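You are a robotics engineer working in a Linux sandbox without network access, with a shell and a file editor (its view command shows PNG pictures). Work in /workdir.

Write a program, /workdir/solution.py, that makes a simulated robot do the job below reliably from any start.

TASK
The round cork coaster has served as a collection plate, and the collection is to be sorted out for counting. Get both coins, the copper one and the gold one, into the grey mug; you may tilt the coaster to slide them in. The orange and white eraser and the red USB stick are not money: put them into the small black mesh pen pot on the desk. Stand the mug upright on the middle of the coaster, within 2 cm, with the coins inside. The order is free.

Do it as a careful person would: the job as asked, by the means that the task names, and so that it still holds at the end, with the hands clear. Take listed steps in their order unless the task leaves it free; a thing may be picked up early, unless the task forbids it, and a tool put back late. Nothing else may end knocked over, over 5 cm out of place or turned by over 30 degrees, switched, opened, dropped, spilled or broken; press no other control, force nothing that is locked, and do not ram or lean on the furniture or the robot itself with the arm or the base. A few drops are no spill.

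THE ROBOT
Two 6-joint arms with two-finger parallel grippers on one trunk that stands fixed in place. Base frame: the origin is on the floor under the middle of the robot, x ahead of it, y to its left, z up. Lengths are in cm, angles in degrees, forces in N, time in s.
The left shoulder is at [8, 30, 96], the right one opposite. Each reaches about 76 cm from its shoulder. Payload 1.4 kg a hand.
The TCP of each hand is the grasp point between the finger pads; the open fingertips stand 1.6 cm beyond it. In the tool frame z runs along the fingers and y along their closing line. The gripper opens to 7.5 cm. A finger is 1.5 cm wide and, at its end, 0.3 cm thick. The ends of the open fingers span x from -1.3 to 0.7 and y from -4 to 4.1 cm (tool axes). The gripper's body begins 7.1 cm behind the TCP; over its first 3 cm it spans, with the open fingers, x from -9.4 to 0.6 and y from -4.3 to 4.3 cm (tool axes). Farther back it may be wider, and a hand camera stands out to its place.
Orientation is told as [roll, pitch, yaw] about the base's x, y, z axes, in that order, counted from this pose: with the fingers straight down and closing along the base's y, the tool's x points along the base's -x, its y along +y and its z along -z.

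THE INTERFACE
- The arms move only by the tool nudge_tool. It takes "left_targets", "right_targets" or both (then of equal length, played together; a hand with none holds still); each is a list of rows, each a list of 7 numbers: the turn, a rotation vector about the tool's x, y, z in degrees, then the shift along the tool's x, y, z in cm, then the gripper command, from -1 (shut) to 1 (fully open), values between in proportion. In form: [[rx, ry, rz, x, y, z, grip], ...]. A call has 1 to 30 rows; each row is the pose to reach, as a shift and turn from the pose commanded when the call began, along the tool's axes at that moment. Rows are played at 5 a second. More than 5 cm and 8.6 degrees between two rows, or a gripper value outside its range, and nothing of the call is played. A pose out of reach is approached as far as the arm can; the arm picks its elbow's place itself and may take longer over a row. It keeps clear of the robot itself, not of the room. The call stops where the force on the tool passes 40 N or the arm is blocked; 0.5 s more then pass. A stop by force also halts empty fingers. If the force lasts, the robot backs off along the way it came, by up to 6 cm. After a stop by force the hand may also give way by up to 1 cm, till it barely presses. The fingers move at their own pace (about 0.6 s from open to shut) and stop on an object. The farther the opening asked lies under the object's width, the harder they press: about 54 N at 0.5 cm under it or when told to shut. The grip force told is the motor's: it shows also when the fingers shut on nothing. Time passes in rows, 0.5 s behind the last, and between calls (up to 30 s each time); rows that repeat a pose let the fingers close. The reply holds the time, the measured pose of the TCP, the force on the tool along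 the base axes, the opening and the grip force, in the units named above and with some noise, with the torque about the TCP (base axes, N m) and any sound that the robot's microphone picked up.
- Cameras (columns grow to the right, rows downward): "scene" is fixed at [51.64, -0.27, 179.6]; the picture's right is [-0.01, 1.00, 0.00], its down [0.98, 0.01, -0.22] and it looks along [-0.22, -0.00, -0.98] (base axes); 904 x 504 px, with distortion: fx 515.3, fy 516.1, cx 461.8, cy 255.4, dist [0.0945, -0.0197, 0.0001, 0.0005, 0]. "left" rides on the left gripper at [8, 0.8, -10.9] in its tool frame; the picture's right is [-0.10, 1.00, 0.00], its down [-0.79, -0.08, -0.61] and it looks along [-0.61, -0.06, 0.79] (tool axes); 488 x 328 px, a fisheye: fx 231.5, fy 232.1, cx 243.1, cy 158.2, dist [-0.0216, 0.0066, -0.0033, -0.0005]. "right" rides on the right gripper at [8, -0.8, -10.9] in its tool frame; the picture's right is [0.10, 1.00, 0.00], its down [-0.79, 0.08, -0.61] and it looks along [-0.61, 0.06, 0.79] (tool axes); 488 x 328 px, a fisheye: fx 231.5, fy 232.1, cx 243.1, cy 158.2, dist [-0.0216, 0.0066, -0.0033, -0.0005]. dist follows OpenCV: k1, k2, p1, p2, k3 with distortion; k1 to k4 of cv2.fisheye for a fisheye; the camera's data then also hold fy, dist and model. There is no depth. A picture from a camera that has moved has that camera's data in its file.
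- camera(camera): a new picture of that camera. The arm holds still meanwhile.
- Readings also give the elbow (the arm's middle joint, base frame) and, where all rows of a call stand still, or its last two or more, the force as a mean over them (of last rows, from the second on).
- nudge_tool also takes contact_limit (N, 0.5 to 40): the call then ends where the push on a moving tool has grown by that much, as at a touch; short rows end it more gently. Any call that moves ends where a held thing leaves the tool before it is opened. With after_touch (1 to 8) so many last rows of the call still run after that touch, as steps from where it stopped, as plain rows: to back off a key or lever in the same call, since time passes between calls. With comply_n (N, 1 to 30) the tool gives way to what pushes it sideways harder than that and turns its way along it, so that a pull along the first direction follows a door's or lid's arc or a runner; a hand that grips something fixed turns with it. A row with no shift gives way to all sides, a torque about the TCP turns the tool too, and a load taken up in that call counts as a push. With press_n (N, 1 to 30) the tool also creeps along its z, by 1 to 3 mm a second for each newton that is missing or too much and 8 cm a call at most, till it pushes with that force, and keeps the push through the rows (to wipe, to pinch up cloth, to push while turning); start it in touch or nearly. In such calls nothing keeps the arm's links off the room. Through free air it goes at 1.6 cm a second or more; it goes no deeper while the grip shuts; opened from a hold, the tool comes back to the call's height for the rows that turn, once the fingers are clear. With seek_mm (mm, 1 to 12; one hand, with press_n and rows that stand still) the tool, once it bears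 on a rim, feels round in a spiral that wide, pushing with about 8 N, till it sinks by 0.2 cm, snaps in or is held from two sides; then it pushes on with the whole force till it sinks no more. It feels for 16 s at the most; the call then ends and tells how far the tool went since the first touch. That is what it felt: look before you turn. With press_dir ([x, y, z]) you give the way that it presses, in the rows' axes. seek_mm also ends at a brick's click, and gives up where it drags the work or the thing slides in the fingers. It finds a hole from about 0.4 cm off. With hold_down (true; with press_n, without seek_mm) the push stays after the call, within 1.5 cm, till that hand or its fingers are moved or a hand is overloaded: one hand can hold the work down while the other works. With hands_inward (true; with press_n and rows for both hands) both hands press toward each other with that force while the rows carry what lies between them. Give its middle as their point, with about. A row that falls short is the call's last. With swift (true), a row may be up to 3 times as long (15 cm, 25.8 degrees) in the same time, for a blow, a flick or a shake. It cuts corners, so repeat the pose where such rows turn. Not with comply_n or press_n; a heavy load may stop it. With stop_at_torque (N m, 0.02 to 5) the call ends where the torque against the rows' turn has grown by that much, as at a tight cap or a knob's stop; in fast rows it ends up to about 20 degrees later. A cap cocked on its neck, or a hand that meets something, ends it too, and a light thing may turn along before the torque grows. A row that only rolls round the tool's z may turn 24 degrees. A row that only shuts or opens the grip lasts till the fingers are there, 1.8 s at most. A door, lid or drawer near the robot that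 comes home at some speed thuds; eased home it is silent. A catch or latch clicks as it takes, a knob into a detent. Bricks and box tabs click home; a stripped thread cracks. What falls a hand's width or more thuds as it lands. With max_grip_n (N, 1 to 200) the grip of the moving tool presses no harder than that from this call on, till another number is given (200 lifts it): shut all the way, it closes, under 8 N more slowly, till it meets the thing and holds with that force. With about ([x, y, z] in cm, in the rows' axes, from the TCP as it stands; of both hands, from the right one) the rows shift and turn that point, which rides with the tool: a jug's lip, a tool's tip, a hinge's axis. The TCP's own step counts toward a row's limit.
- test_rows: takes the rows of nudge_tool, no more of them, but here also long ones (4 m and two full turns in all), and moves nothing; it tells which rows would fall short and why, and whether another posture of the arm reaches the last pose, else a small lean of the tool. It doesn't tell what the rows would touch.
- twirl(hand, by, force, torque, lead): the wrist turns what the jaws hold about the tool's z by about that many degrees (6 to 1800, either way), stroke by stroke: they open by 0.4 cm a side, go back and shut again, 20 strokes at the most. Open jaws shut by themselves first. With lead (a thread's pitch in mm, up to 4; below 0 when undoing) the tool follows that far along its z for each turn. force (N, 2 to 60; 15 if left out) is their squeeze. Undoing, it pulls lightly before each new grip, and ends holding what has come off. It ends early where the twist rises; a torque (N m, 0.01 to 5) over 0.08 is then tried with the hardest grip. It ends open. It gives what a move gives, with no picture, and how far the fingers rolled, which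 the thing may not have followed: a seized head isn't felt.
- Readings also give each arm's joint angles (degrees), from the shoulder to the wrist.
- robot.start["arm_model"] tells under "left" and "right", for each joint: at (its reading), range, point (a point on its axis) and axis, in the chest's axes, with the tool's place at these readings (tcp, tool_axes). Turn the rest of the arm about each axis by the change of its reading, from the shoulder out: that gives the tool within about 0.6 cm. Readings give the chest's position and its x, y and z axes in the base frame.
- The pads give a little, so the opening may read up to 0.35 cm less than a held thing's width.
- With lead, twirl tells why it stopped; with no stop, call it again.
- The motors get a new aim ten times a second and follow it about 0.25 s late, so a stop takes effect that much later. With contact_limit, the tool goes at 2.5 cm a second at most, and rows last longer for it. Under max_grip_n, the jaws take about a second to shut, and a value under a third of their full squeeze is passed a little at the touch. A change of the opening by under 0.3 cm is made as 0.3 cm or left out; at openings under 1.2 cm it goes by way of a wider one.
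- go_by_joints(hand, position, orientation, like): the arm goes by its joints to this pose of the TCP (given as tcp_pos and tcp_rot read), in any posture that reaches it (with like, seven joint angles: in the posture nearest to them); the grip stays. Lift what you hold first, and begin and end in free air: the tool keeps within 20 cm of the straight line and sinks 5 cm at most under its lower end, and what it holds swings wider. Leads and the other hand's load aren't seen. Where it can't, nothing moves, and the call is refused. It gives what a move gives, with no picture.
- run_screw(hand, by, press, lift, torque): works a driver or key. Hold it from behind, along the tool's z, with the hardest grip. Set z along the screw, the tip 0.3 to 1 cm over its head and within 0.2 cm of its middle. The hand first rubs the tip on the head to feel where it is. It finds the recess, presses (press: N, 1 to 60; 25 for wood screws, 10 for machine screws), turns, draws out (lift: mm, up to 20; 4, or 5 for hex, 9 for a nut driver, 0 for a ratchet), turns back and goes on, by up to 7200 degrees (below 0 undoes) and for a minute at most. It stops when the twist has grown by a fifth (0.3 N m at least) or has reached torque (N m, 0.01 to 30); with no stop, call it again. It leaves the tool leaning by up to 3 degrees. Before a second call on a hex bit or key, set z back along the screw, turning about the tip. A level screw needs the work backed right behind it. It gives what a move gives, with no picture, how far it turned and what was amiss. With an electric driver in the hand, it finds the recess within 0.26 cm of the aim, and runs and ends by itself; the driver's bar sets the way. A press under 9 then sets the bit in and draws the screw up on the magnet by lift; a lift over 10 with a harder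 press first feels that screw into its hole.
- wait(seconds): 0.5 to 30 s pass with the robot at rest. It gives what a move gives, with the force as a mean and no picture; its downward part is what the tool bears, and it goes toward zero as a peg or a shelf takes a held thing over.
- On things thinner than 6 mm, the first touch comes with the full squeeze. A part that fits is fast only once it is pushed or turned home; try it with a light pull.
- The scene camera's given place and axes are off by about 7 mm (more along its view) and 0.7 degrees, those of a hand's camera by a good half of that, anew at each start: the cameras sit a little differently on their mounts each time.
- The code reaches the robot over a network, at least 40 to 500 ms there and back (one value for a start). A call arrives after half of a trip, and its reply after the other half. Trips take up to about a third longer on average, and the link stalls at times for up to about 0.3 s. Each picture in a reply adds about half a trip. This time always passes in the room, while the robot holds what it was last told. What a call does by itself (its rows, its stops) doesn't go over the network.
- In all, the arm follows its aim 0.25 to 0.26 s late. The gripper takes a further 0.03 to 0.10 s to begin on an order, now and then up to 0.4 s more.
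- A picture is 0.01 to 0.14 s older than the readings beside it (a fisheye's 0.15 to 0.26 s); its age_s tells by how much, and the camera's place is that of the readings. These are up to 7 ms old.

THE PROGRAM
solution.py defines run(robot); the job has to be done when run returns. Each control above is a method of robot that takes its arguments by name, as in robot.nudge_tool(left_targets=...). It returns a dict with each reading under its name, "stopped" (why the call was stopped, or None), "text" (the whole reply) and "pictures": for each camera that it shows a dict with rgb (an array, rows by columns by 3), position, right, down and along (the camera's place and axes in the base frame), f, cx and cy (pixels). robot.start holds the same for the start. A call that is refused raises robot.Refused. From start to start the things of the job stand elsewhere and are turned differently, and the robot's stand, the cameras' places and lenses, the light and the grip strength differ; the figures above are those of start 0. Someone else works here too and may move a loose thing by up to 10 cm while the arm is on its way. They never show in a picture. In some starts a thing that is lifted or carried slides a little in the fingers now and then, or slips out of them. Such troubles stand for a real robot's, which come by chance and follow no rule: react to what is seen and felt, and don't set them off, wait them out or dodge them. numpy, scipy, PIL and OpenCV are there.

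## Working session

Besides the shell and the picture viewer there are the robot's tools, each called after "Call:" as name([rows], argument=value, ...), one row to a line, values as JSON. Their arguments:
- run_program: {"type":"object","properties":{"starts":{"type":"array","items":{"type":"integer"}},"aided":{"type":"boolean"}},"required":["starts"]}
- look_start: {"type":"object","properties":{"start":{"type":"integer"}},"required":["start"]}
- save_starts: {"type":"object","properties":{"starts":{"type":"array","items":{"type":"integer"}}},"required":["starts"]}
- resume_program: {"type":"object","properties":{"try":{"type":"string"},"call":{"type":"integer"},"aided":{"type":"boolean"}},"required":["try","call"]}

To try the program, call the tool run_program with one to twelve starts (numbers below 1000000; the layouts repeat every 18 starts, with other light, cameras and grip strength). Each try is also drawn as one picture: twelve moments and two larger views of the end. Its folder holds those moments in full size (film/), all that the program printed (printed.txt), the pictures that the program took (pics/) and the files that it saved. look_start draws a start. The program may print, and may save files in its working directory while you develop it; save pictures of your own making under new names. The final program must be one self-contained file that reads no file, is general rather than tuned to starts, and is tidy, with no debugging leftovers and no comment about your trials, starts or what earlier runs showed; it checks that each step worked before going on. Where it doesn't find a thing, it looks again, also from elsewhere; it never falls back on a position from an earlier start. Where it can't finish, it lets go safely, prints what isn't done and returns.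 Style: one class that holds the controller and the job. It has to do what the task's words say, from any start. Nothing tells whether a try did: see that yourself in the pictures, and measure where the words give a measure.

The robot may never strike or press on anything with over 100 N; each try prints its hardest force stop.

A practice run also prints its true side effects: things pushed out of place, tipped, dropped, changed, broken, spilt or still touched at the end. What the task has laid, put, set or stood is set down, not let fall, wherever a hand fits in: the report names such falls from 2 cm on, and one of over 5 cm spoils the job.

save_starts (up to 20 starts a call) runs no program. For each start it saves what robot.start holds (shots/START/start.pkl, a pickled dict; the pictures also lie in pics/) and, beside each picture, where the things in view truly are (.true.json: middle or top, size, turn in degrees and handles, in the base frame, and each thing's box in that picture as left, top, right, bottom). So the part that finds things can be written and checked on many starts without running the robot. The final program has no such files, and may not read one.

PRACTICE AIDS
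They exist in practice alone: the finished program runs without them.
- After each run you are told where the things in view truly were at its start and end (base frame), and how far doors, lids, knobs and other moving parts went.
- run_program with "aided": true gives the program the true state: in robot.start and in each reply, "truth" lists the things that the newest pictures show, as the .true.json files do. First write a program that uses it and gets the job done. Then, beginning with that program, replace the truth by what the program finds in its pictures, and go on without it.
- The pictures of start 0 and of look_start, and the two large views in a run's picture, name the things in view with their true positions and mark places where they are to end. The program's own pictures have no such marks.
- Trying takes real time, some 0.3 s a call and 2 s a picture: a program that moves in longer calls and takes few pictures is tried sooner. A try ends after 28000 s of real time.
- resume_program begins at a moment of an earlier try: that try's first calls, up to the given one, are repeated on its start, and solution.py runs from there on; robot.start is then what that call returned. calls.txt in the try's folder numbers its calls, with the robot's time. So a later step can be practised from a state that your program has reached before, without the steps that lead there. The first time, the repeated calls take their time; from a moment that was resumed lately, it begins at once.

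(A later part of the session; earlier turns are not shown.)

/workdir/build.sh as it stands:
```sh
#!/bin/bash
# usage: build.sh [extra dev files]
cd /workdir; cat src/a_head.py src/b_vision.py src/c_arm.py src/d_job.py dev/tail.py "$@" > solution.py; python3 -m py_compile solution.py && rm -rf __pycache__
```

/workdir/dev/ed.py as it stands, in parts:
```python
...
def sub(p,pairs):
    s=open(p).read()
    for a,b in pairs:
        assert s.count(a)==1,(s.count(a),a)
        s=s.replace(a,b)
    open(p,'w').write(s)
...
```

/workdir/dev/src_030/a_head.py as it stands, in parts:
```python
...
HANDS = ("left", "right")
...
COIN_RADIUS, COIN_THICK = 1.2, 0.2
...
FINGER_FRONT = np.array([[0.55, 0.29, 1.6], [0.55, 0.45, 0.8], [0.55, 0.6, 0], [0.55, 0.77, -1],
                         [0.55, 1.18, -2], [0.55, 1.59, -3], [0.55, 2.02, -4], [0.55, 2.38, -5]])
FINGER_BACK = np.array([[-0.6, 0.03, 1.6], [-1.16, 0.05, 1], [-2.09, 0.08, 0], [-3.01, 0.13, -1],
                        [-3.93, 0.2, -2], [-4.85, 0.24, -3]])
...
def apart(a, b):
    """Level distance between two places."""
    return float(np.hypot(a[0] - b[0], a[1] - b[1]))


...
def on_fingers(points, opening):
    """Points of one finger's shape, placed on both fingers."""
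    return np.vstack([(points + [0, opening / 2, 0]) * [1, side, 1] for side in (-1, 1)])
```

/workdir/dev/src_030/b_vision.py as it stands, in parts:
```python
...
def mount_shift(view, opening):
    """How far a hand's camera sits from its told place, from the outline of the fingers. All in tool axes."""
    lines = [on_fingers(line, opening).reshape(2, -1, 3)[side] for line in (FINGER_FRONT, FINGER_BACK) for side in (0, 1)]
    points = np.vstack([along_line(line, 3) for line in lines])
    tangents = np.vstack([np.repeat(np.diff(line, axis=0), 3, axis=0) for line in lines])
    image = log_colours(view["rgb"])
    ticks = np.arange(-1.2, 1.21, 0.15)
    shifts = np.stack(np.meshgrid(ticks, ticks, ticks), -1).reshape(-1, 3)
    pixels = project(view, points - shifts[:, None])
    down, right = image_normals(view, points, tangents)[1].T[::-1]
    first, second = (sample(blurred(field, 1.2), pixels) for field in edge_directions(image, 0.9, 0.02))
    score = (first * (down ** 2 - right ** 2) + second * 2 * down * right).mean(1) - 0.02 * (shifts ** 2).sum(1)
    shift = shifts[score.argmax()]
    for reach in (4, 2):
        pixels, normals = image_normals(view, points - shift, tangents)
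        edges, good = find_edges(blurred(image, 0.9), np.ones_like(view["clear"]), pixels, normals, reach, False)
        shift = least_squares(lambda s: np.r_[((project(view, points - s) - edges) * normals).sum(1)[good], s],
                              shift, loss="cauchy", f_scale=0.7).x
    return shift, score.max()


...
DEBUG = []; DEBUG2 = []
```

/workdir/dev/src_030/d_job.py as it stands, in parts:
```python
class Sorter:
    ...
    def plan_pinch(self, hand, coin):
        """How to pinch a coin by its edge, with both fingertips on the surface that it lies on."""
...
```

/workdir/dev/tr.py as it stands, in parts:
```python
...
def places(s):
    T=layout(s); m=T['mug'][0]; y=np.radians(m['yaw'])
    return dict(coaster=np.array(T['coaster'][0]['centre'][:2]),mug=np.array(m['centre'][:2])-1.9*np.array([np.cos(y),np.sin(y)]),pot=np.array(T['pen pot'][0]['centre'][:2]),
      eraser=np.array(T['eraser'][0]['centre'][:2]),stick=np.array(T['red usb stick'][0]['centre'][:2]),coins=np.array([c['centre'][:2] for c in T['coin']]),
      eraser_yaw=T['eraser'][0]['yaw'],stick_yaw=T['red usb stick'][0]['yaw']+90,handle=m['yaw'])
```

```bash
cd /workdir; cat -n src/d_job.py | sed -n 401,730p
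```

```text
   401	        for name, radius, height in (("mug", MUG_RADIUS + 0.1, MUG_HEIGHT), ("coaster", COASTER_RADIUS, 0)):
   402	            if name in names and name in self.places:
   403	                hide(view, cylinder(self.places[name], radius, height))
   404	        return view
   405	
   406	    def load_view(self, view):
   407	        """A hand's view of what it holds, as if the hand were still where it took that."""
   408	        return dict(posed(view["unposed"], *self.held["pose"]), clear=view["past load"])
   409	
   410	    def spot(self, view, name, reach=NEAR, afresh=False):
   411	        """Looks for a thing round its last place or, without a reach, anywhere in the view, and notes its place.
   412	
   413	        If a hand sees it a little off that place, it is the hand that stands off, unless the place is taken afresh.
   414	        """
   415	        camera = view["camera"]
   416	        if reach and name in self.places:
   417	            centre = self.places[name]
   418	        else:
   419	            centre, reach = (WORK_MIDDLE, WORK_REACH) if camera == "scene" else (self.pose(camera)[0], 16)
   420	        if camera in HANDS:
   421	            view = posed(view["unposed"], *self.pose(camera))
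   422	        place = (self.spot_bar if name in BARS else self.spot_round_thing)(view, name, centre, reach)
   423	        if place is None:
   424	            return False
   425	        if camera in HANDS and name in self.places and not afresh:
   426	            shift = (self.shift[camera] + self.places[name] - place)[:2]
   427	            if apart(self.places[name], place) < 3.5 and np.hypot(*shift) < 6:
   428	                self.shift[camera][:2] = shift
   429	                self.shifts_seen[camera].append(shift)
   430	                return True
   431	        self.places[name] = place
   432	        return True
   433	
   434	    def spot_bar(self, view, name, centre, reach):
   435	        """The middle of the eraser or the USB stick."""
   436	        if view["camera"] == "scene" and name in self.taken:
   437	            view = self.news(view, self.places[name])
   438	        found = find_bar(self.without(view, "mug", "coaster"), name, centre, reach)
   439	        if found and view["position"][2] < TRAVEL_HEIGHT + 3 and apart(found[0], centre) < 3.5:
   440	            found = self.right_way_round(name, *found)
   441	        if found is None:
   442	            return None
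   443	        place, self.yaws[name] = found
   444	        return place
   445	
   446	    def right_way_round(self, name, place, yaw):
   447	        """From close by, a bar's known heading has to tell which end is which. None if it lies another way."""
   448	        turned = abs(wrapped(yaw - self.yaws[name]))
   449	        if turned > 150:
   450	            return place - (BARS[name]["length"] - BARS[name]["coloured"]) * unit(yaw), yaw - 180
   451	        return (place, yaw) if turned <= 30 else None
   452	
   453	    def spot_round_thing(self, view, name, centre, reach):
   454	        """The middle of a round thing's top. In a hand's view it also shows the hand's true tilt and height."""
   455	        camera = view["camera"]
   456	        if name == "coaster" and not self.holds("mug"):
   457	            view = self.without(view, "mug")
   458	        floor = DESK + COASTER_THICK * self.mug_is_on_coaster()
   459	        found = find_round_thing(view, name, centre, reach, floor)
   460	        if found is None and name == "mug" and 5.3 < apart(centre, self.places.get("coaster", centre)) < 10:
   461	            lean = 7 * unit(heading(centre - self.places["coaster"]) + 90)  # half on the coaster, it leans away
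   462	            view = dict(corrected(dict(view, pivot=centre), np.r_[-lean[:2], -0.45]), pivot=view["pivot"])
   463	            found = find_round_thing(view, name, centre, reach, floor)
   464	        if found is None:
   465	            return None
   466	        place, error = found
   467	        if camera in HANDS:
   468	            self.tilt[camera] = turn([*error[:2], 0]) @ self.tilt[camera]
   469	            self.shift[camera][2] += error[2]
   470	        if name == "mug" and (camera == "scene" or name not in self.yaws):
   471	            scores = handle_scores(corrected(view, error), place)
   472	            ways = np.arange(0.0, 360, 10)
   473	            if name in self.yaws:
   474	                scores -= 0.08 * (np.abs(wrapped(ways - self.yaws[name])) > 35)
   475	            if scores.max() > 0.07 or name not in self.yaws:
   476	                self.yaws[name] = ways[scores.argmax()]
   477	        return place
   478	
   479	    def spot_coins(self, view, centre, reach, least=0.28):
   480	        """The coins that a hand's view shows round a place."""
   481	        view = posed(view["unposed"], *self.pose(view["camera"]))
   482	        on_coaster = self.floor_under(centre) > DESK
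   483	        score, points = coin_scores(view, centre, reach, self.places["coaster"] if on_coaster else None)
   484	        score[np.linalg.norm((points - centre)[..., :2], axis=-1) > reach] = 0
   485	        return peaks(score, points, least, 1.6 * COIN_RADIUS)
   486	
   487	    def stray_coins(self, view):
   488	        """Coin-like spots on the desk that weren't there at first and haven't been looked at closely."""
   489	        if view["camera"] == "scene":
   490	            score, points = coin_scores(self.news(view), WORK_MIDDLE, WORK_REACH)
   491	        else:
   492	            score, points = coin_scores(view, self.pose(view["camera"])[0], NEAR)
   493	        for place in self.no_coins + [self.places[name] for name in ("mug", "pen pot", "coaster") if name in self.places]:
   494	            score[np.linalg.norm((points - place)[..., :2], axis=-1) < 4] = 0
   495	        return peaks(score, points, 0.6, 2 * COIN_RADIUS)
   496	
   497	    def views_round(self, missing=()):
   498	        """Views of the desk: with the arms parked, from above where a thing still missing was, then from elsewhere."""
   499	        self.park_both()
   500	        yield self.view("scene")
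   501	        places = [at_height(self.places[name], DESK) for name in THINGS if name in missing and name in self.places]
   502	        plans = [self.plan_look(hand, place) for hand in HANDS for place in places[:1]]
   503	        stops = [(plan["hand"], plan["position"], plan["tool"])
   504	                 for plan in sorted(plans, key=lambda plan: plan["cost"])[:1] if np.isfinite(plan["cost"])]
   505	        for hand in HANDS if places and places[0][1] > 0 else HANDS[::-1]:
   506	            inward, base = 1 if hand == "right" else -1, self.arms[hand]["points"][0]
   507	            for way, reach in ((50, 32), (25, 46), (0, 26), (-30, 34))[:4 if hand == "right" else 2]:
   508	                position = at_height(base + reach * unit(inward * way), TRAVEL_HEIGHT + 2)
   509	                stops.append((hand, position, tool_axes(inward * way, reach - 26)))
   510	        for hand, position, tool in stops:
   511	            self.park(HANDS[hand == "left"])
   512	            self.travel(hand, position, tool, within=1.0)
   513	            yield self.view("scene")
   514	            yield self.view(hand)
   515	        self.park_both()
   516	
   517	    def survey(self, *needed):
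   518	        """Finds the needed things anew, and the tall things too if the first view shows them. Gives that view."""
   519	        missing, first, pair = set(needed), None, {"mug", "coaster"} & set(needed)
   520	        for view in self.views_round(missing):
   521	            for name in THINGS:
   522	                if name in missing or (first is None and name not in BARS):
   523	                    anywhere = name in missing and name in self.places
   524	                    if self.spot(view, name, NEAR, True) or (anywhere and self.spot(view, name, None, True)):
   525	                        missing.discard(name)
   526	            if missing & pair and self.mug_is_on_coaster():
   527	                missing |= pair  # how the mug stands on the coaster is judged within one view
   528	            first = first or view
   529	            self.first_view = self.first_view or view
   530	            if not missing:
   531	                if view is not first:
   532	                    self.park_both()
   533	                return first
   534	        raise LookupError(f"the {' and the '.join(sorted(missing))} can't be seen")
   535	
   536	    def notice_moves(self, names):
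   537	        """Notes the new places of things that the scene camera shows to have been moved. Gives their names."""
   538	        view, moved = self.view("scene"), []
   539	        for name in THINGS:
   540	            if name in names and name in self.places:
   541	                place, yaw = self.places[name], self.yaws.get(name)
   542	                if self.spot(view, name) and apart(place, self.places[name]) > 3:
   543	                    moved.append(name)
   544	                else:
   545	                    self.places[name], self.yaws[name] = place, yaw
   546	        return moved
   547	
   548	    def look_again(self, hand, name):
   549	        """Finds a thing from the hand; failing that, the scene camera has to show it moved. Minds the tall things."""
   550	        view = self.view(hand)
   551	        seen = self.spot(view, name)
   552	        tall = {"pen pot"} if self.holds("mug") else {"pen pot", "mug"}
   553	        moved = self.notice_moves(tall - {name} if seen else tall | {name})
   554	        if not seen and name not in moved:
   555	            raise RuntimeError(f"the {hand} hand doesn't see the {name}")
   556	        return view
   557	
   558	    def level(self, hand):
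   559	        """Learns where a hand's camera sits, from the open fingers, and how the hand stands off, from a round thing."""
   560	        if hand in self.levelled:
   561	            return
   562	        self.set_fingers(hand, FULL_OPEN)
   563	        self.view(hand)
   564	        unclear = {"mug": 0, "pen pot": 1, "coaster": 9 if self.mug_is_on_coaster() else 0}
   565	        name = min(unclear.keys() & self.places.keys(),
   566	                   key=lambda name: self.plan_look(hand, self.places[name])["cost"] + unclear[name])
   567	        expected = self.places[name]
   568	        self.look_at(hand, name)
   569	        seen = self.places[name]
   570	        if apart(seen, expected) > 3:  # the scene camera tells how much of that is the hand's own offset
   571	            self.survey(name)
   572	            if apart(seen, self.places[name]) < 6:
   573	                self.shift[hand] += (self.places[name] - seen) * [1, 1, 0]
   574	        self.levelled.add(hand)
   575	        for other in set(HANDS) - self.levelled:
   576	            self.shift[other][:2] = self.shift[hand][:2]
   577	
   578	    # -------------------------------------------------------------- approaching and taking
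   579	
   580	    def workable(self, plan, job):
   581	        if np.isinf(plan["cost"]):
   582	            raise RuntimeError(f"the {plan['hand']} arm has no way to {job}")
   583	        self.last_tool = plan["tool"]
   584	        return plan
   585	
   586	    def home_in(self, hand, make_plan, look, job, above=None):
   587	        """Goes above the planned pose and looks, until the look leaves the plan standing. It notes the view there.
   588	
   589	        It stays at the travel height unless told how far above the pose to go.
   590	        """
   591	        view = None
   592	        for _ in range(6):
   593	            plan = self.workable(make_plan(), job)
   594	            position, tool = plan["position"], plan["tool"]
   595	            position, tool = self.column(hand, position, tool)[-1] if above is None else (position + above * UP, tool)
   596	            now, now_tool = self.pose(hand)
   597	            if view and apart(now, position) < 2.2 and angle_between(tool, now_tool) < 18:
   598	                return dict(plan, view=view)
   599	            self.opening[hand] = plan.get("opening", self.opening[hand])
   600	            self.travel(hand, position, tool, within=0.4 if above else 0.9)
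   601	            view = look()
   602	        raise RuntimeError(f"the {hand} hand finds no steady way to {job}")
   603	
   604	    def look_at(self, hand, name, height=TRAVEL_HEIGHT):
   605	        """Finds a thing from a hand above it, and gives the view."""
   606	        return self.home_in(hand, lambda: self.plan_look(hand, self.places[name], height),
   607	                            lambda: self.look_again(hand, name), f"look at the {name}", above=0)["view"]
   608	
   609	    def straddle(self, hand, name, plan, look, slack):
   610	        """Sets the open fingertips down on both sides of a thing, and corrects them by what the camera then shows.
   611	
   612	        The slack is how far they may stand off along the fingers' faces and along their closing line.
   613	        """
   614	        position, tool = plan["position"], plan["tool"]
   615	        self.opening[hand] = plan["opening"]
   616	        for attempt in range(4):
   617	            self.move(hand, position + 1.6 * UP, tool, within=0.2)
   618	            above = self.pose(hand)[0]
   619	            self.touch_down(hand)
   620	            drift, too_high = self.pose(hand)[0] - above, self.pose(hand)[0][2] - position[2]
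   621	            if too_high > 1.3:
   622	                raise RuntimeError(f"the fingertips came down on something {too_high:.1f} cm high")
   623	            self.shift[hand][2] -= too_high
   624	            look()
   625	            now, now_tool = self.pose(hand)
   626	            miss = (self.places[name] - now - now_tool @ plan["aim"]) * [1, 1, 0]
   627	            across = abs(miss @ tool[:, 1])
   628	            along = np.linalg.norm(miss - (miss @ tool[:, 1]) * tool[:, 1])
   629	            DEBUG.append(('high', round(float(too_high), 2), (miss @ tool).round(2)[:2].tolist()))
   630	            if along < slack[0] + 0.05 * attempt and across < slack[1]:
   631	                return
   632	            position = at_height(now + miss - 0.7 * drift, position[2])
   633	            self.rise(hand, 1.6)
   634	        raise RuntimeError(f"the fingertips don't come to stand beside the {name}")
   635	
   636	    def drag(self, plan):
   637	        """Sets the shut fingertips down and draws them along, with a second go for what the soft arm holds back."""
   638	        hand = plan["hand"]
   639	        self.opening[hand] = 0.0
   640	        self.travel(hand, plan["position"] + 1.6 * UP, plan["tool"], within=0.25)
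   641	        self.press_down(hand, rows=12, force=3)
   642	        end = self.pose(hand)[0] + plan["pull"]
   643	        for share in (1, 0.7):
   644	            rest = share * (end - self.pose(hand)[0]) * [1, 1, 0]
   645	            self.press_down(hand, rows=int(5 + 2 * np.linalg.norm(rest)), slide=rest, force=2)
   646	        self.rise(hand, 3)
   647	
   648	    def drop_into(self, hand, name, gap):
   649	        """Lets the held thing go inside the mug or the pen pot. After a setback it reaches in another way."""
   650	        for attempt in range(3):
   651	            try:
   652	                self.reach_into(hand, name, gap)
   653	                break
   654	            except RuntimeError as trouble:
   655	                if not self.held or attempt == 2:
   656	                    raise
   657	                self.note_setback(trouble)
   658	        self.release(hand, gap)
   659	        self.rise(hand, 4)
   660	
   661	    def reach_into(self, hand, name, gap):
   662	        """Brings the held thing over the mug or the pen pot and lowers it as far as it fits."""
   663	        def make_plan():
   664	            return self.plan_drop(hand, name, self.held["shape"], self.held["width"] + gap)
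   665	
   666	        def look():
   667	            view = self.look_again(hand, name)
   668	            if self.held["name"] in BARS:
   669	                self.check_load(view)
   670	            return view
   671	
   672	        plan = self.home_in(hand, make_plan, look, f"reach into the {name}")
   673	        position, tool = plan["position"], plan["tool"]
   674	        self.move(hand, position + max(plan["depth"] + 1.6, 1) * UP, tool, within=0.2)
   675	        self.lower(hand, position, tool, within=0.7)
   676	
   677	    # -------------------------------------------------------------- the job
   678	
   679	    def move_coin(self):
   680	        """Takes one coin to the mug. True once both were let go inside it and none shows on the desk."""
   681	        view = self.survey("coaster", "mug")
   682	        if self.coins_in_mug < 2:
   683	            found = self.coin_on_coaster() or self.coin_on_desk(self.views_round(), WORK_REACH)
   684	            if not found:
   685	                raise LookupError("a coin is missing: it shows neither on the coaster nor on the desk")
   686	        else:
   687	            found = self.coin_on_desk([view], 12)
   688	            if not found:
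   689	                return True
   690	        self.pinch(*found)
   691	        self.drop_into(found[0], "mug", 0.7)
   692	        self.coins_in_mug += 1
   693	        self.coaster_is_clear |= self.coins_in_mug >= 2
   694	        return False
   695	
   696	    def coin_hand(self, place):
   697	        """Chooses and readies the hand for a coin near a place."""
   698	        def cost(hand):
   699	            return (self.plan_look(hand, place)["cost"] / 4 + min(self.plan_pinch(hand, place)["cost"], 9)
   700	                    + self.plan_drop(hand, "mug", COIN_IN_HAND, 3.0)["cost"])
   701	
   702	        self.coins = []
   703	        hand = self.best_hand(cost, "take a coin to the mug")
   704	        self.level(hand)
   705	        self.opening[hand] = COIN_OPENING
   706	        return hand
   707	
   708	    def coin_on_coaster(self):
   709	        """A hand and the coin on the coaster that is easiest to take, or None."""
   710	        if self.mug_placings:
   711	            return None
   712	        hand = self.coin_hand(self.places["coaster"])
   713	        for _ in range(3):
   714	            self.coins = self.look_for_coins(hand, TRAVEL_HEIGHT) or self.look_for_coins(hand, DESK + 8)
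   715	            self.coaster_is_clear = not self.coins
   716	            if self.coaster_is_clear:
   717	                return None
   718	            costs = [self.plan_pinch(hand, coin)["cost"] for coin in self.coins]
   719	            if min(costs) < 2.5 or not self.coaster_is_cramped(hand):
   720	                break
   721	            self.pull_coaster(OUT_OF_THE_CORNER)
   722	        return hand, self.coins[int(np.argmin(costs))]
   723	
   724	    def look_for_coins(self, hand, height):
   725	        """The coins that the coaster shows to a hand at that height, if the hand can get there."""
   726	        if height < TRAVEL_HEIGHT and np.isinf(self.plan_look(hand, self.places["coaster"], height)["cost"]):
   727	            return []
   728	        view = self.look_at(hand, "coaster", height)
   729	        return self.spot_coins(view, self.places["coaster"], COASTER_RADIUS - 0.5)[:2 - self.coins_in_mug]
   730	
```

```bash
cd /workdir; cat -n src/d_job.py | sed -n 731,1040p
```

```text
   731	    def coin_on_desk(self, views, reach):
   732	        """A hand and a coin that the views show on the desk within reach of the mug, or None."""
   733	        for view in views:
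   734	            for place in self.stray_coins(view):
   735	                if apart(place, self.places["mug"]) > reach or all(self.plan_pinch(h, place)["cost"] > 9 for h in HANDS):
   736	                    continue
   737	                self.park_both()
   738	                hand = self.coin_hand(place)
   739	                plan = self.workable(self.plan_look(hand, place), "look at the stray coin")
   740	                self.travel(hand, plan["position"], plan["tool"], within=1.0)
   741	                self.coins = self.spot_coins(self.view(hand), place, 3.5, least=0.5)
   742	                if self.coins:
   743	                    return hand, self.coins[0]
   744	                self.no_coins.append(place)
   745	                self.park(hand)
   746	        return None
   747	
   748	    def coaster_is_cramped(self, hand):
   749	        """Whether the coaster lies close under the robot's plate, and may still be drawn out a little."""
   750	        return self.places["coaster"][0] - self.shift[hand][0] < PLATE_FRONT + 8 and self.coaster_drift[0] < 2.2
   751	
   752	    def pull_coaster(self, pull):
   753	        """Draws the coaster along with the fingertips on its leading side, clear of the coins."""
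   754	        before, ways = self.places["coaster"], np.arange(-90, 91, 30)
   755	        spots = before + 3.6 * unit(heading(pull) + ways)
   756	        costs = (ways / 120) ** 2 + sum(5 * (np.linalg.norm(spots - coin, axis=1) < COIN_RADIUS + 1.2) for coin in self.coins)
   757	        hand = self.best_hand(lambda hand: self.plan_drag(hand, spots, costs, pull)["cost"], "pull the coaster")
   758	        self.level(hand)
   759	        self.drag(self.workable(self.plan_drag(hand, spots, costs, pull), "pull the coaster"))
   760	        self.survey("coaster")
   761	        self.coaster_drift += self.places["coaster"] - before
   762	
   763	    def ready_coaster(self):
   764	        """Draws the coaster back if a slipping mug has knocked it away, and out if the mug has no room on it."""
   765	        self.coins = []
   766	        for _ in range(3):
   767	            drift = np.linalg.norm(self.coaster_drift)
   768	            if drift > 4.4 and not self.mug_is_on_coaster():
   769	                self.pull_coaster(-self.coaster_drift * (1 - 2.2 / drift))
   770	            elif all(self.coaster_is_cramped(hand) and np.isinf(self.plan_mug_move(hand)["cost"]) for hand in HANDS):
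   771	                self.pull_coaster(OUT_OF_THE_CORNER)
   772	            else:
   773	                return
   774	
   775	    def pinch(self, hand, coin):
   776	        def look():
   777	            view = self.view(hand)
   778	            if self.floor_under(coin) > DESK and self.pose(hand)[0][2] > DESK + 4:
   779	                self.spot(view, "coaster", 6)
   780	            found = self.spot_coins(view, self.places["coin"], 1.9)
   781	            if not found:
   782	                raise RuntimeError("the coin isn't where it was")
   783	            self.places["coin"] = found[0]
   784	            return view
   785	
   786	        self.places["coin"] = coin
   787	        plan = self.home_in(hand, lambda: self.plan_pinch(hand, self.places["coin"]), look, "pinch the coin", above=3)
   788	        self.straddle(hand, "coin", plan, look, slack=(0.3, 0.45))
   789	        self.grasp(hand, "coin", (1.8, 2.7), 200, cylinder(self.places["coin"], COIN_RADIUS, 0), pressing=True)
   790	        self.rise(hand, 3)
   791	
   792	    def place_mug(self):
   793	        """Stands the mug on the coaster. True once the scene camera shows it on the middle."""
   794	        if not self.coaster_is_clear:
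   795	            raise LookupError("the coaster isn't known to be clear of coins")
   796	        before = self.places["coaster"]
   797	        self.survey("mug", "coaster")
   798	        if "mug" in self.taken:
   799	            self.coaster_drift += self.places["coaster"] - before
   800	        if self.mug_is_centred():
   801	            return True
   802	        if self.last_placer and apart(self.places["mug"], self.mug_goal()) < 2.5:
   803	            self.mug_miss[self.last_placer] += 0.7 * (self.places["mug"] - self.mug_goal()) * [1, 1, 0]
   804	        self.last_placer = None
   805	        self.ready_coaster()
   806	        hand = self.best_hand(lambda hand: self.plan_mug_move(hand)["cost"], "carry the mug to the coaster")
   807	        self.level(hand)
   808	        self.opening[hand] = RIM_OPENING
   809	        plan = self.home_in(hand, lambda: self.plan_mug_move(hand), lambda: self.look_again(hand, "mug"),
   810	                            "carry the mug to the coaster")
   811	        self.move(hand, plan["position"] + (RIM_GRIP_DEPTH + 1) * UP, plan["tool"], within=0.2)
   812	        self.lower(hand, plan["position"], plan["tool"])
   813	        self.grasp(hand, "mug", (0.1, 1.5), 200, cylinder(self.places["mug"], MUG_RADIUS + 0.2, MUG_HEIGHT))
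   814	        self.take_up(hand)
   815	        self.bring_over_coaster(hand, plan["swing"])
   816	        self.set_down(hand, RIM_OPENING - 0.6)
   817	        self.mug_placings, self.last_placer = self.mug_placings + 1, hand
   818	        return False
   819	
   820	    def mug_goal(self, swing=0):
   821	        """Where the rim's middle is to be, once the mug has been turned by the swing."""
   822	        return self.places["coaster"] + MUG_HEIGHT * UP - MUG_OUTLINE_SHIFT / 3 * unit(self.yaws["mug"] + swing)
   823	
   824	    def bring_over_coaster(self, hand, swing):
   825	        """Carries the lifted mug till it hangs just over its goal."""
   826	        rim, (position, tool) = self.places["mug"], self.held["pose"]
   827	        twist = turn(swing * UP)
   828	        tool = twist @ tool
   829	        lead = LANDING_DRIFT * unit(heading(tool[:, 1]) - 90) + self.mug_miss[hand]
   830	        offset = twist @ (position - rim) - lead
   831	        for _ in range(4):
   832	            goal = self.mug_goal(swing)
   833	            self.carry(hand, goal + offset + (MUG_LIFT - COASTER_THICK) * UP, tool)
   834	            view = self.view(hand)
   835	            offset = twist @ (position - self.held_rim(view)) - lead
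   836	            if self.floor_under(rim) == DESK:
   837	                self.aim_at_coaster(view)
   838	            if apart(goal, self.mug_goal(swing)) < 2:
   839	                break
   840	        self.move(hand, self.mug_goal(swing) + offset + 1.2 * UP, tool, within=0.2)
   841	        self.places["mug"], self.yaws["mug"] = self.mug_goal(swing), self.yaws["mug"] + swing
   842	
   843	    def held_rim(self, view):
   844	        """Where the rim of the held mug truly was when it was taken. A mug that hangs low would push the coaster."""
   845	        def find(doubt):
   846	            return find_round_thing(dict(self.load_view(view), doubt=doubt), "mug", rim, 2, self.floor_under(rim))
   847	
   848	        rim = self.places["mug"]
   849	        found = find((2, 1.0)) or find((8, 1.2))
   850	        if found is None or found[1][2] > 0.75:
   851	            raise RuntimeError("the mug has slid down in the fingers")
   852	        return at_height(found[0], rim[2]) if apart(found[0], rim) < 1.2 else rim
   853	
   854	    def aim_at_coaster(self, view):
   855	        """Looks for the coaster past the held mug. That view and the one of the mug count alike for the hand's shift."""
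   856	        hand = view["camera"]
   857	        shift = self.shift[hand].copy()
   858	        if not self.spot(view, "coaster"):
   859	            self.notice_moves({"coaster"})
   860	        self.shift[hand][:2] = (self.shift[hand][:2] + shift[:2]) / 2
   861	
   862	    def mug_is_centred(self):
   863	        """Whether the mug's foot is on the coaster's middle. At first its outline with the handle has to be, too."""
   864	        mug, coaster = self.places["mug"], self.places["coaster"]
   865	        outline = mug + MUG_OUTLINE_SHIFT * unit(self.yaws["mug"])
   866	        return apart(mug, coaster) < 1.4 and (apart(outline, coaster) < 1.9 or self.mug_placings > 1)
   867	
   868	    def take_up(self, hand):
   869	        """Lifts the mug in small steps, as its weight bends the soft wrist and would drag it sideways."""
   870	        position, tool = self.pose(hand)
   871	        for _ in range(14):
   872	            lift = self.pose(hand)[0][2] - position[2]
   873	            if lift > MUG_LIFT - 0.6:
   874	                return
   875	            self.play(hand, [(position + min(lift + 0.8, MUG_LIFT) * UP, tool)])
   876	        raise RuntimeError("the mug doesn't come off the desk")
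   877	
   878	    def carry(self, hand, position, tool):
   879	        """Carries the mug low over the desk, in short steps, so that a mug that has slid down isn't dragged."""
   880	        way = in_rows(self.pose(hand), [(position, tool)], 3.0)
   881	        if self.room(hand, *map(np.array, zip(*way)), 1.0, "carried mug", self.held["shape"]).min() < -0.35:
   882	            raise RuntimeError("the mug can't be carried straight there")
   883	        for pose in way:
   884	            self.play(hand, [pose], 1.2)
   885	            now, now_tool = self.pose(hand)
   886	            if now[2] > pose[0][2] + 1.3 or angle_between(now_tool, pose[1]) > 14:
   887	                raise RuntimeError("the hand doesn't keep to its way with the mug")
   888	            if 3 < apart(pose[0], position) < COASTER_RADIUS + MUG_RADIUS + 2.5:
   889	                self.held_rim(self.view(hand))
   890	        self.move(hand, position, tool, within=0.5, pace=1.2)
   891	
   892	    def set_down(self, hand, gap):
   893	        self.held["landing"] = True
   894	        self.touch_down(hand)
   895	        self.release(hand, gap)
   896	        self.rise(hand, 4)
   897	
   898	    def stow(self, name):
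   899	        """Puts the eraser or the USB stick into the pen pot. True once it is seen in there."""
   900	        view = self.survey("pen pot")
   901	        seen = (not self.is_at_pot(name) and self.spot(view, name, None)) or self.spot(view, name)
   902	        if not seen or self.is_at_pot(name):
   903	            if name in self.taken and (seen or self.in_pot(view, name)):
   904	                return True
   905	            self.survey(name)
   906	        bar = BARS[name]
   907	        load = box([-bar["length"] / 2, bar["length"] / 2], [-bar["width"] / 2, bar["width"] / 2], [TIP - 0.5])
   908	        drops = {hand: self.plan_drop(hand, "pen pot", load, 3)["cost"] for hand in HANDS}
   909	        grips = {hand: self.plan_bar_grip(hand, name)["cost"] for hand in HANDS}
   910	        awkward = all(grips[hand] + drops[hand] > 4 for hand in HANDS)
   911	        drags = {hand: self.plan_bar_drag(hand, name)["cost"] if awkward else np.inf for hand in HANDS}
   912	        hand = self.best_hand(lambda hand: min(grips[hand], drags[hand]) + drops[hand], f"stow the {name}")
   913	        self.level(hand)
   914	        self.look_at(hand, name)
   915	        if drags[hand] < grips[hand]:
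   916	            self.taken.add(name)
   917	            self.drag(self.workable(self.plan_bar_drag(hand, name), f"free the {name}"))
   918	            return False
   919	        self.take_bar(hand, name)
   920	        self.drop_into(hand, "pen pot", 0.9)
   921	        self.places[name] = at_height(self.places["pen pot"], DESK)
   922	        return False
   923	
   924	    def is_at_pot(self, name):
   925	        return name in self.places and apart(self.places[name], self.places["pen pot"]) < POT_RADIUS
   926	
   927	    def bar_shape(self, name, middle, yaw):
   928	        bar = BARS[name]
   929	        edges = box(np.linspace(-0.5, 0.5, 7), [-0.5, 0.5], [-0.5, 0.5]) * [bar["length"], bar["width"], bar["height"]]
   930	        return middle + edges @ turn(yaw * UP).T
   931	
   932	    def take_bar(self, hand, name):
   933	        def look():
   934	            if plan["lean"] < 30:  # with more lean the camera is too low to judge distances
   935	                self.spot(self.view(hand), name, 4)
   936	
   937	        above = max(3, self.plan_bar_grip(hand, name)["lean"] / 4 - 4)
   938	        plan = self.home_in(hand, lambda: self.plan_bar_grip(hand, name), lambda: self.look_again(hand, name),
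   939	                            f"take the {name}", above)
   940	        by_ends = plan["width"] == BARS[name]["length"]
   941	        self.straddle(hand, name, plan, look, (0.45, 0.7) if by_ends else (1.0, 1.1))
   942	        self.opening[hand] = min(plan["width"] + 0.9, FULL_OPEN)
   943	        self.press_down(hand, rows=6)
   944	        position, tool = self.pose(hand)
   945	        middle = self.places[name] - tool[:, 1] * ((self.places[name] - position) @ tool[:, 1])
   946	        self.grasp(hand, name, (BARS[name]["height"] - 0.4, plan["width"] + 0.8), 25,
   947	                   self.bar_shape(name, middle, self.yaws[name]))
   948	        self.rise(hand, 3)
   949	
   950	    def check_load(self, view):
   951	        """Notes where the held bar now sits in the fingers."""
   952	        name, (position, tool) = self.held["name"], self.held["pose"]
   953	        found = find_bar(self.load_view(view), name, position, 3)
   954	        found = found and self.right_way_round(name, *found)
   955	        if found and apart(found[0], position + tool @ self.held["shape"].mean(0)) < 2:
   956	            self.held["shape"] = (self.bar_shape(name, *found) - position) @ tool
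   957	
   958	    def in_pot(self, view, name):
   959	        """Whether a thing's colour shows inside the pen pot, if need be from a hand above it."""
   960	        def shows(view):
   961	            pot = self.places["pen pot"]
   962	            rgb, seen, points = plan_view(view, pot, POT_RADIUS, DESK + 1, 0.15)
   963	            seen &= np.linalg.norm((points - pot)[..., :2], axis=-1) < POT_RADIUS - 0.2
   964	            area = ((colour_of(blurred(rgb, 1.5), name) > 16) & seen).sum() * 0.15 ** 2
   965	            DEBUG.append(('area', round(area, 1)))
   966	            return area > 1.5
   967	
   968	        if shows(view):
   969	            return True
   970	        hand = self.nearest_hand("pen pot")
   971	        return shows(posed(self.look_at(hand, "pen pot")["unposed"], *self.pose(hand)))
   972	
   973	    def put_back(self):
   974	        """Sets a held mug down on the spot, and any other held thing where it was taken from."""
   975	        if not self.held:
   976	            return
   977	        hand, (position, tool) = self.held["hand"], self.held["pose"]
   978	        try:
   979	            if not self.holds("mug"):
   980	                self.travel(hand, position + 1.5 * UP, tool)
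   981	        finally:
   982	            if self.held:
   983	                self.set_down(hand, 3 if self.holds("mug") else 1.5)
   984	
   985	    def note_setback(self, trouble):
   986	        print(f"Setback: {trouble}.")
   987	        if self.last_tool is not None:
   988	            self.failed_tools.append(self.last_tool)
   989	        self.last_tool = None
   990	
   991	    def persist(self, step, tries=7):
   992	        """Repeats a step till it tells that its part of the job is done."""
   993	        self.failed_tools = []
   994	        for _ in range(tries):
   995	            try:
   996	                self.put_back()
   997	                if step():
   998	                    return True
   999	            except (RuntimeError, ValueError) as trouble:
  1000	                self.note_setback(trouble)
  1001	            except LookupError as trouble:
  1002	                self.note_setback(trouble)
  1003	                break
  1004	        return False
  1005	
  1006	    def prepare(self):
  1007	        """Finds everything, and levels the hand that will reach for the pen pot while the mug stands near it."""
  1008	        self.survey("mug", "coaster", "pen pot")
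  1009	        self.level(self.nearest_hand("pen pot"))
  1010	        return True
  1011	
  1012	    def park_both(self):
  1013	        for hand in HANDS:
  1014	            self.park(hand)
  1015	        return True
  1016	
  1017	    def run(self):
  1018	        """Does the parts of the job. A second round takes up what is left and checks the mug once more."""
  1019	        parts = {"getting both coins into the mug": self.move_coin,
  1020	                 "standing the mug on the middle of the coaster": self.place_mug,
  1021	                 "putting the eraser into the pen pot": lambda: self.stow("eraser"),
  1022	                 "putting the USB stick into the pen pot": lambda: self.stow("USB stick")}
  1023	        self.persist(self.prepare, 2)
  1024	        undone = [part for part, step in parts.items() if not self.persist(step)]
  1025	        undone = [part for part, step in parts.items()
  1026	                  if (part in undone or step == self.place_mug) and not self.persist(step)]
  1027	        if not self.persist(self.park_both, 3):
  1028	            undone.append("taking the hands back to their places")
  1029	        print("Not done: " + "; ".join(undone) + "." if undone else "The job is done.")
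  1030	
  1031	
  1032	def run(robot):
  1033	    Sorter(robot).run()
```

```bash
cd /workdir; cat dev/ed.py; cat > dev/e31.py <<'EOF'
import sys; sys.path.insert(0,'dev')
from ed import *
sub(V,[('''    lines = [on_fingers(line, opening).reshape(2, -1, 3)[side] for line in (FINGER_FRONT, FINGER_BACK) for side in (0, 1)]
''','''    lines = [line for edge in (FINGER_FRONT, FINGER_BACK) for line in np.split(on_fingers(edge, opening), 2)]
''')])
sub(J,[('''        for place in self.no_coins + [self.places[name] for name in ("mug", "pen pot", "coaster") if name in self.places]:
''','''        round_things = [self.places[name] for name in ("mug", "pen pot", "coaster") if name in self.places]
        for place in self.no_coins + round_things:
'''),
('''                if apart(place, self.places["mug"]) > reach or all(self.plan_pinch(h, place)["cost"] > 9 for h in HANDS):
                    continue
''','''                too_far = apart(place, self.places["mug"]) > reach
                if too_far or all(self.plan_pinch(hand, place)["cost"] > 9 for hand in HANDS):
                    continue
'''),
('''        costs = (ways / 120) ** 2 + sum(5 * (np.linalg.norm(spots - coin, axis=1) < COIN_RADIUS + 1.2) for coin in self.coins)
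''','''        costs = (ways / 120) ** 2
        for coin in self.coins:
            costs += 5 * (np.linalg.norm(spots - coin, axis=1) < COIN_RADIUS + 1.2)
'''),
('''        """Looks for the coaster past the held mug. That view and the one of the mug count alike for the hand's shift."""
''','''        """Looks for the coaster past the held mug, and averages the hand's shifts toward the two."""
'''),
('''        """Stands the mug on the coaster. True once the scene camera shows it on the middle."""
''','''        """Stands the mug on the coaster. True once a new view shows it on the middle."""
'''),
])
EOF
python3 dev/e31.py; awk 'length>120 {print FILENAME": "FNR": "length}' src/*.py
cat > final.sh <<'EOF'
#!/bin/bash
cd /workdir; cat src/a_head.py src/b_vision.py src/c_arm.py src/d_job.py | grep -v DEBUG | python3 -c "
import sys,re
t=sys.stdin.read()
t=re.sub(r'\n{2,}(# -{20,}|class |def )', r'\n\n\n\1', t)
t=re.sub(r'(# -{20,} [a-z ]+)\n{2,}', r'\1\n\n', t)
sys.stdout.write(t)" > solution.py; python3 -m py_compile solution.py && rm -rf __pycache__
EOF
chmod +x final.sh; ./final.sh; wc -l solution.py; grep -n -B3 -A3 '^# ---\|^class ' solution.py; grep -n 'print\|open(\|import\|truth' solution.py; cat dev/tail.py
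```

```text
import re
def sub(p,pairs):
    s=open(p).read()
    for a,b in pairs:
        assert s.count(a)==1,(s.count(a),a)
        s=s.replace(a,b)
    open(p,'w').write(s)
def method(name,text,p='/workdir/src/d_job.py',after=None):
    """replace (or insert after `after`, or delete with '') a method / function"""
    s=open(p).read(); ind='    ' if 'd_job' in p else ''
    m=re.search(rf'^{ind}def {after or name}\(.*?(?=^{ind}def |^{ind}# ---|^def |^DEBUG|\Z)',s,re.S|re.M); assert m,name
    tail=re.search(r'\n*$',m[0])[0]; text=text.strip('\n')+tail if text else ''
    open(p,'w').write(s[:m.end()]+text+s[m.end():] if after else s[:m.start()]+text+s[m.end():])
H,V,A,J=[f'/workdir/src/{f}.py' for f in('a_head','b_vision','c_arm','d_job')]
1599 solution.py
49-COIN_IN_HAND = np.array([[-COIN_RADIUS, 0, TIP], [COIN_RADIUS, 0, TIP]])
50-
51-
52:# ------------------------------------------------------------------ geometry
53-
54-def unit(degrees):
55-    """Level unit vectors with the given headings."""
--
99-    return np.vstack([(points + [0, opening / 2, 0]) * [1, side, 1] for side in (-1, 1)])
100-
101-
102:# ------------------------------------------------------------------ pictures
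103-
104-def project(view, points):
105-    """Pixels at which the view shows the points."""
--
464-    return np.stack(np.meshgrid(xs, ys, zs), -1).reshape(-1, 3).astype(float)
465-
466-
467:# ------------------------------------------------------------------ the arms
468-
469-def arm_of(start, hand):
470-    """The arm's model in the base frame, with the joint ranges that the plans keep to."""
--
563-    return np.linalg.norm(turn_vector(tool @ other.T), axis=-1)
564-
565-
566:class Sorter:
567-    """Drives the arms and does the job.
568-
569-    Places are kept in the scene camera's frame. Each hand has a shift and a tilt that lead
8:import cv2
9:import numpy as np
10:from scipy.optimize import least_squares
11:from scipy.spatial.transform import Rotation
1552:        print(f"Setback: {trouble}.")
1595:        print("Not done: " + "; ".join(undone) + "." if undone else "The job is done.")


# ================= DEV TAIL =================
import time as _time, pickle as _pickle, traceback as _tb, types as _types
_LOG = [None]; _DEPTH = [0]; _QUIET = [0]; _LAST = {}; _SPY = [None]
def _log(*a):
    print(f"[{_SPY[0].n:3d} {_SPY[0].clock:5.0f}]", ' ' * _DEPTH[0], *a, file=_LOG[0], flush=True)
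def _euler(t):
    e = Rotation.from_matrix(t @ np.diag([-1., 1, -1])).as_euler('xyz', degrees=True)
    return f"y{e[2]:.0f}/l{-e[1]:.0f}/r{e[0]:.0f}"
def _s(x):
    if isinstance(x, np.ndarray):
        if x.shape == (3, 3): return _euler(x)
        return str(np.round(x, 1).tolist()).replace(' ', '') if x.size <= 3 else f'<{x.shape}>'
    if isinstance(x, dict):
        if 'rgb' in x: return f"<{x.get('camera')}>"
        return '{' + ' '.join(f"{k}={_s(v)}" for k, v in x.items() if k in ('hand', 'cost', 'position', 'tool', 'swing', 'width', 'depth')) + '}'
    if isinstance(x, (list, tuple)): return '(' + ','.join(_s(v) for v in x[:5]) + ')'
    if isinstance(x, (float, np.floating)): return f"{x:.2f}"
    if callable(x): return 'f'
    return str(x)
class _Spy:
    def __init__(s, robot):
        s.r, s.start, s.n, s.clock, s.rec = robot, robot.start, 0, 0, []
        s.Refused = robot.Refused
    def __getattr__(s, k):
        def call(**kw):
            r = getattr(s.r, k)(**kw)
            s.n += 1; s.clock = r.get('clock', s.clock) or s.clock
            s.rec.append((k, kw, dict(r, pictures={c: {a: b for a, b in p.items() if a != 'rgb'} for c, p in (r.get('pictures') or {}).items()})))
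            if k == 'nudge_tool':
                h = 'left' if 'left_targets' in kw else 'right'; rows = kw[h + '_targets']
                o = {a: (np.round(b, 1).tolist() if a == 'press_dir' else b) for a, b in kw.items() if 'targets' not in a and a != 'press_dir'}
                _log(f". {h[0]} {len(rows)}r {o or ''} -> {_s(np.array(r[h+'_tcp_pos']))} {_s(np.array(r[h+'_tcp_rot']))} w={r[h+'_opening']} F={_s(np.array(r[h+'_wrist_force']))}",
                     r['stopped'] and 'STOP ' + r['stopped'][:110] or '', r.get('heard') and 'HEARD ' + str(r['heard']) or '')
            return r
        return call
def _trace(name):
    f = getattr(Sorter, name)
    leaf = name in ('held_rim', 'spot', 'spot_coins', 'stray_coins', 'notice_moves', 'workable', 'best_hand', 'view')
    def g(self, *a, **k):
        if name == 'level' and a[0] in self.levelled: return
        if name == 'spot' and a[0]['camera'] == 'scene' and _QUIET[0]: return f(self, *a, **k)
        _QUIET[0] += name == 'notice_moves'
        head = name + ' ' + ' '.join([_s(v) for v in a] + [f"{x}={_s(v)}" for x, v in k.items()])
        if not leaf: _log(head)
        _DEPTH[0] += 1
        try:
            r = f(self, *a, **k)
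        except (RuntimeError, LookupError, ValueError) as e:
            if not hasattr(e, 'seen'): e.seen = 1; _log("!!!", repr(e), "" if type(e) in (RuntimeError, LookupError) else _tb.format_exc())
            raise
        finally:
            _DEPTH[0] -= 1; _QUIET[0] -= name == 'notice_moves'
        extra = ''
        if name == 'spot' and r:
            extra = f"{_s(self.places[a[1]])} {_s(self.yaws.get(a[1]) or '')}" + (f" sh{_s(self.shift[a[0]['camera']])}" if a[0]['camera'] in HANDS else '')
        if name == 'level':
            _log('  levelled', _s(self.shift[a[0]]), _s(turn_vector(self.tilt[a[0]])), [(_s(m[0]), _s(m[1])) for m in self.mounts[a[0]]])
        if name == 'spot' and a[0]['camera'] == 'scene' and r and _LAST.get(a[1]) is not None and apart(_LAST[a[1]], self.places[a[1]]) < .5: DEBUG.clear(); return r
        if name == 'spot' and a[0]['camera'] == 'scene' and r: _LAST[a[1]] = self.places[a[1]]
        if leaf or DEBUG:
            _log((head if leaf else '') + ' =>', '' if name == 'workable' else _s(r), extra, str(DEBUG[:1 if name == 'spot' and a[1] in BARS else 3])[:90].replace("'", '') if DEBUG else '')
        DEBUG.clear(); DEBUG2.clear()
        return r
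    setattr(Sorter, name, g)
for _n in [n for n, v in vars(Sorter).items() if isinstance(v, _types.FunctionType) and n in (
        'spot spot_coins stray_coins workable best_hand travel lower press_down grasp release park survey level home_in straddle '
        'drop_into move_coin coin_on_desk notice_moves coin_on_coaster pull_coaster pinch place_mug carry set_down stow take_bar check_load in_pot '
        'put_back drag plan_bar_dragX held_rim take_up mind_slip touch_down reach_into prepare finish count_coins relay push_clear sweep coins_in check_mug check_all').split()]:
    _trace(_n)
def run(robot, logname='log.txt'):
    _LOG[0] = open(logname, 'w'); spy = _SPY[0] = _Spy(robot); t0 = _time.process_time()
    S = _SPY[0].S = Sorter(spy)
    try:
        (globals().get('DEV_MAIN') or Sorter.run)(S)
    except Exception:
        _log(_tb.format_exc()); print(_tb.format_exc()[-700:])
        if logname != 'log.txt': raise
    finally:
        print(f"calls {spy.n}, clock {spy.clock:.0f}, cpu {_time.process_time() - t0:.0f}")
        if logname == 'log.txt':
            _pickle.dump((dict(robot.start, pictures={}), spy.rec), open('rec.pkl', 'wb'))
```

```bash
cd /workdir; cp -r src dev/src_031; ./build.sh; wc -l solution.py
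```

```text
1689 solution.py
```

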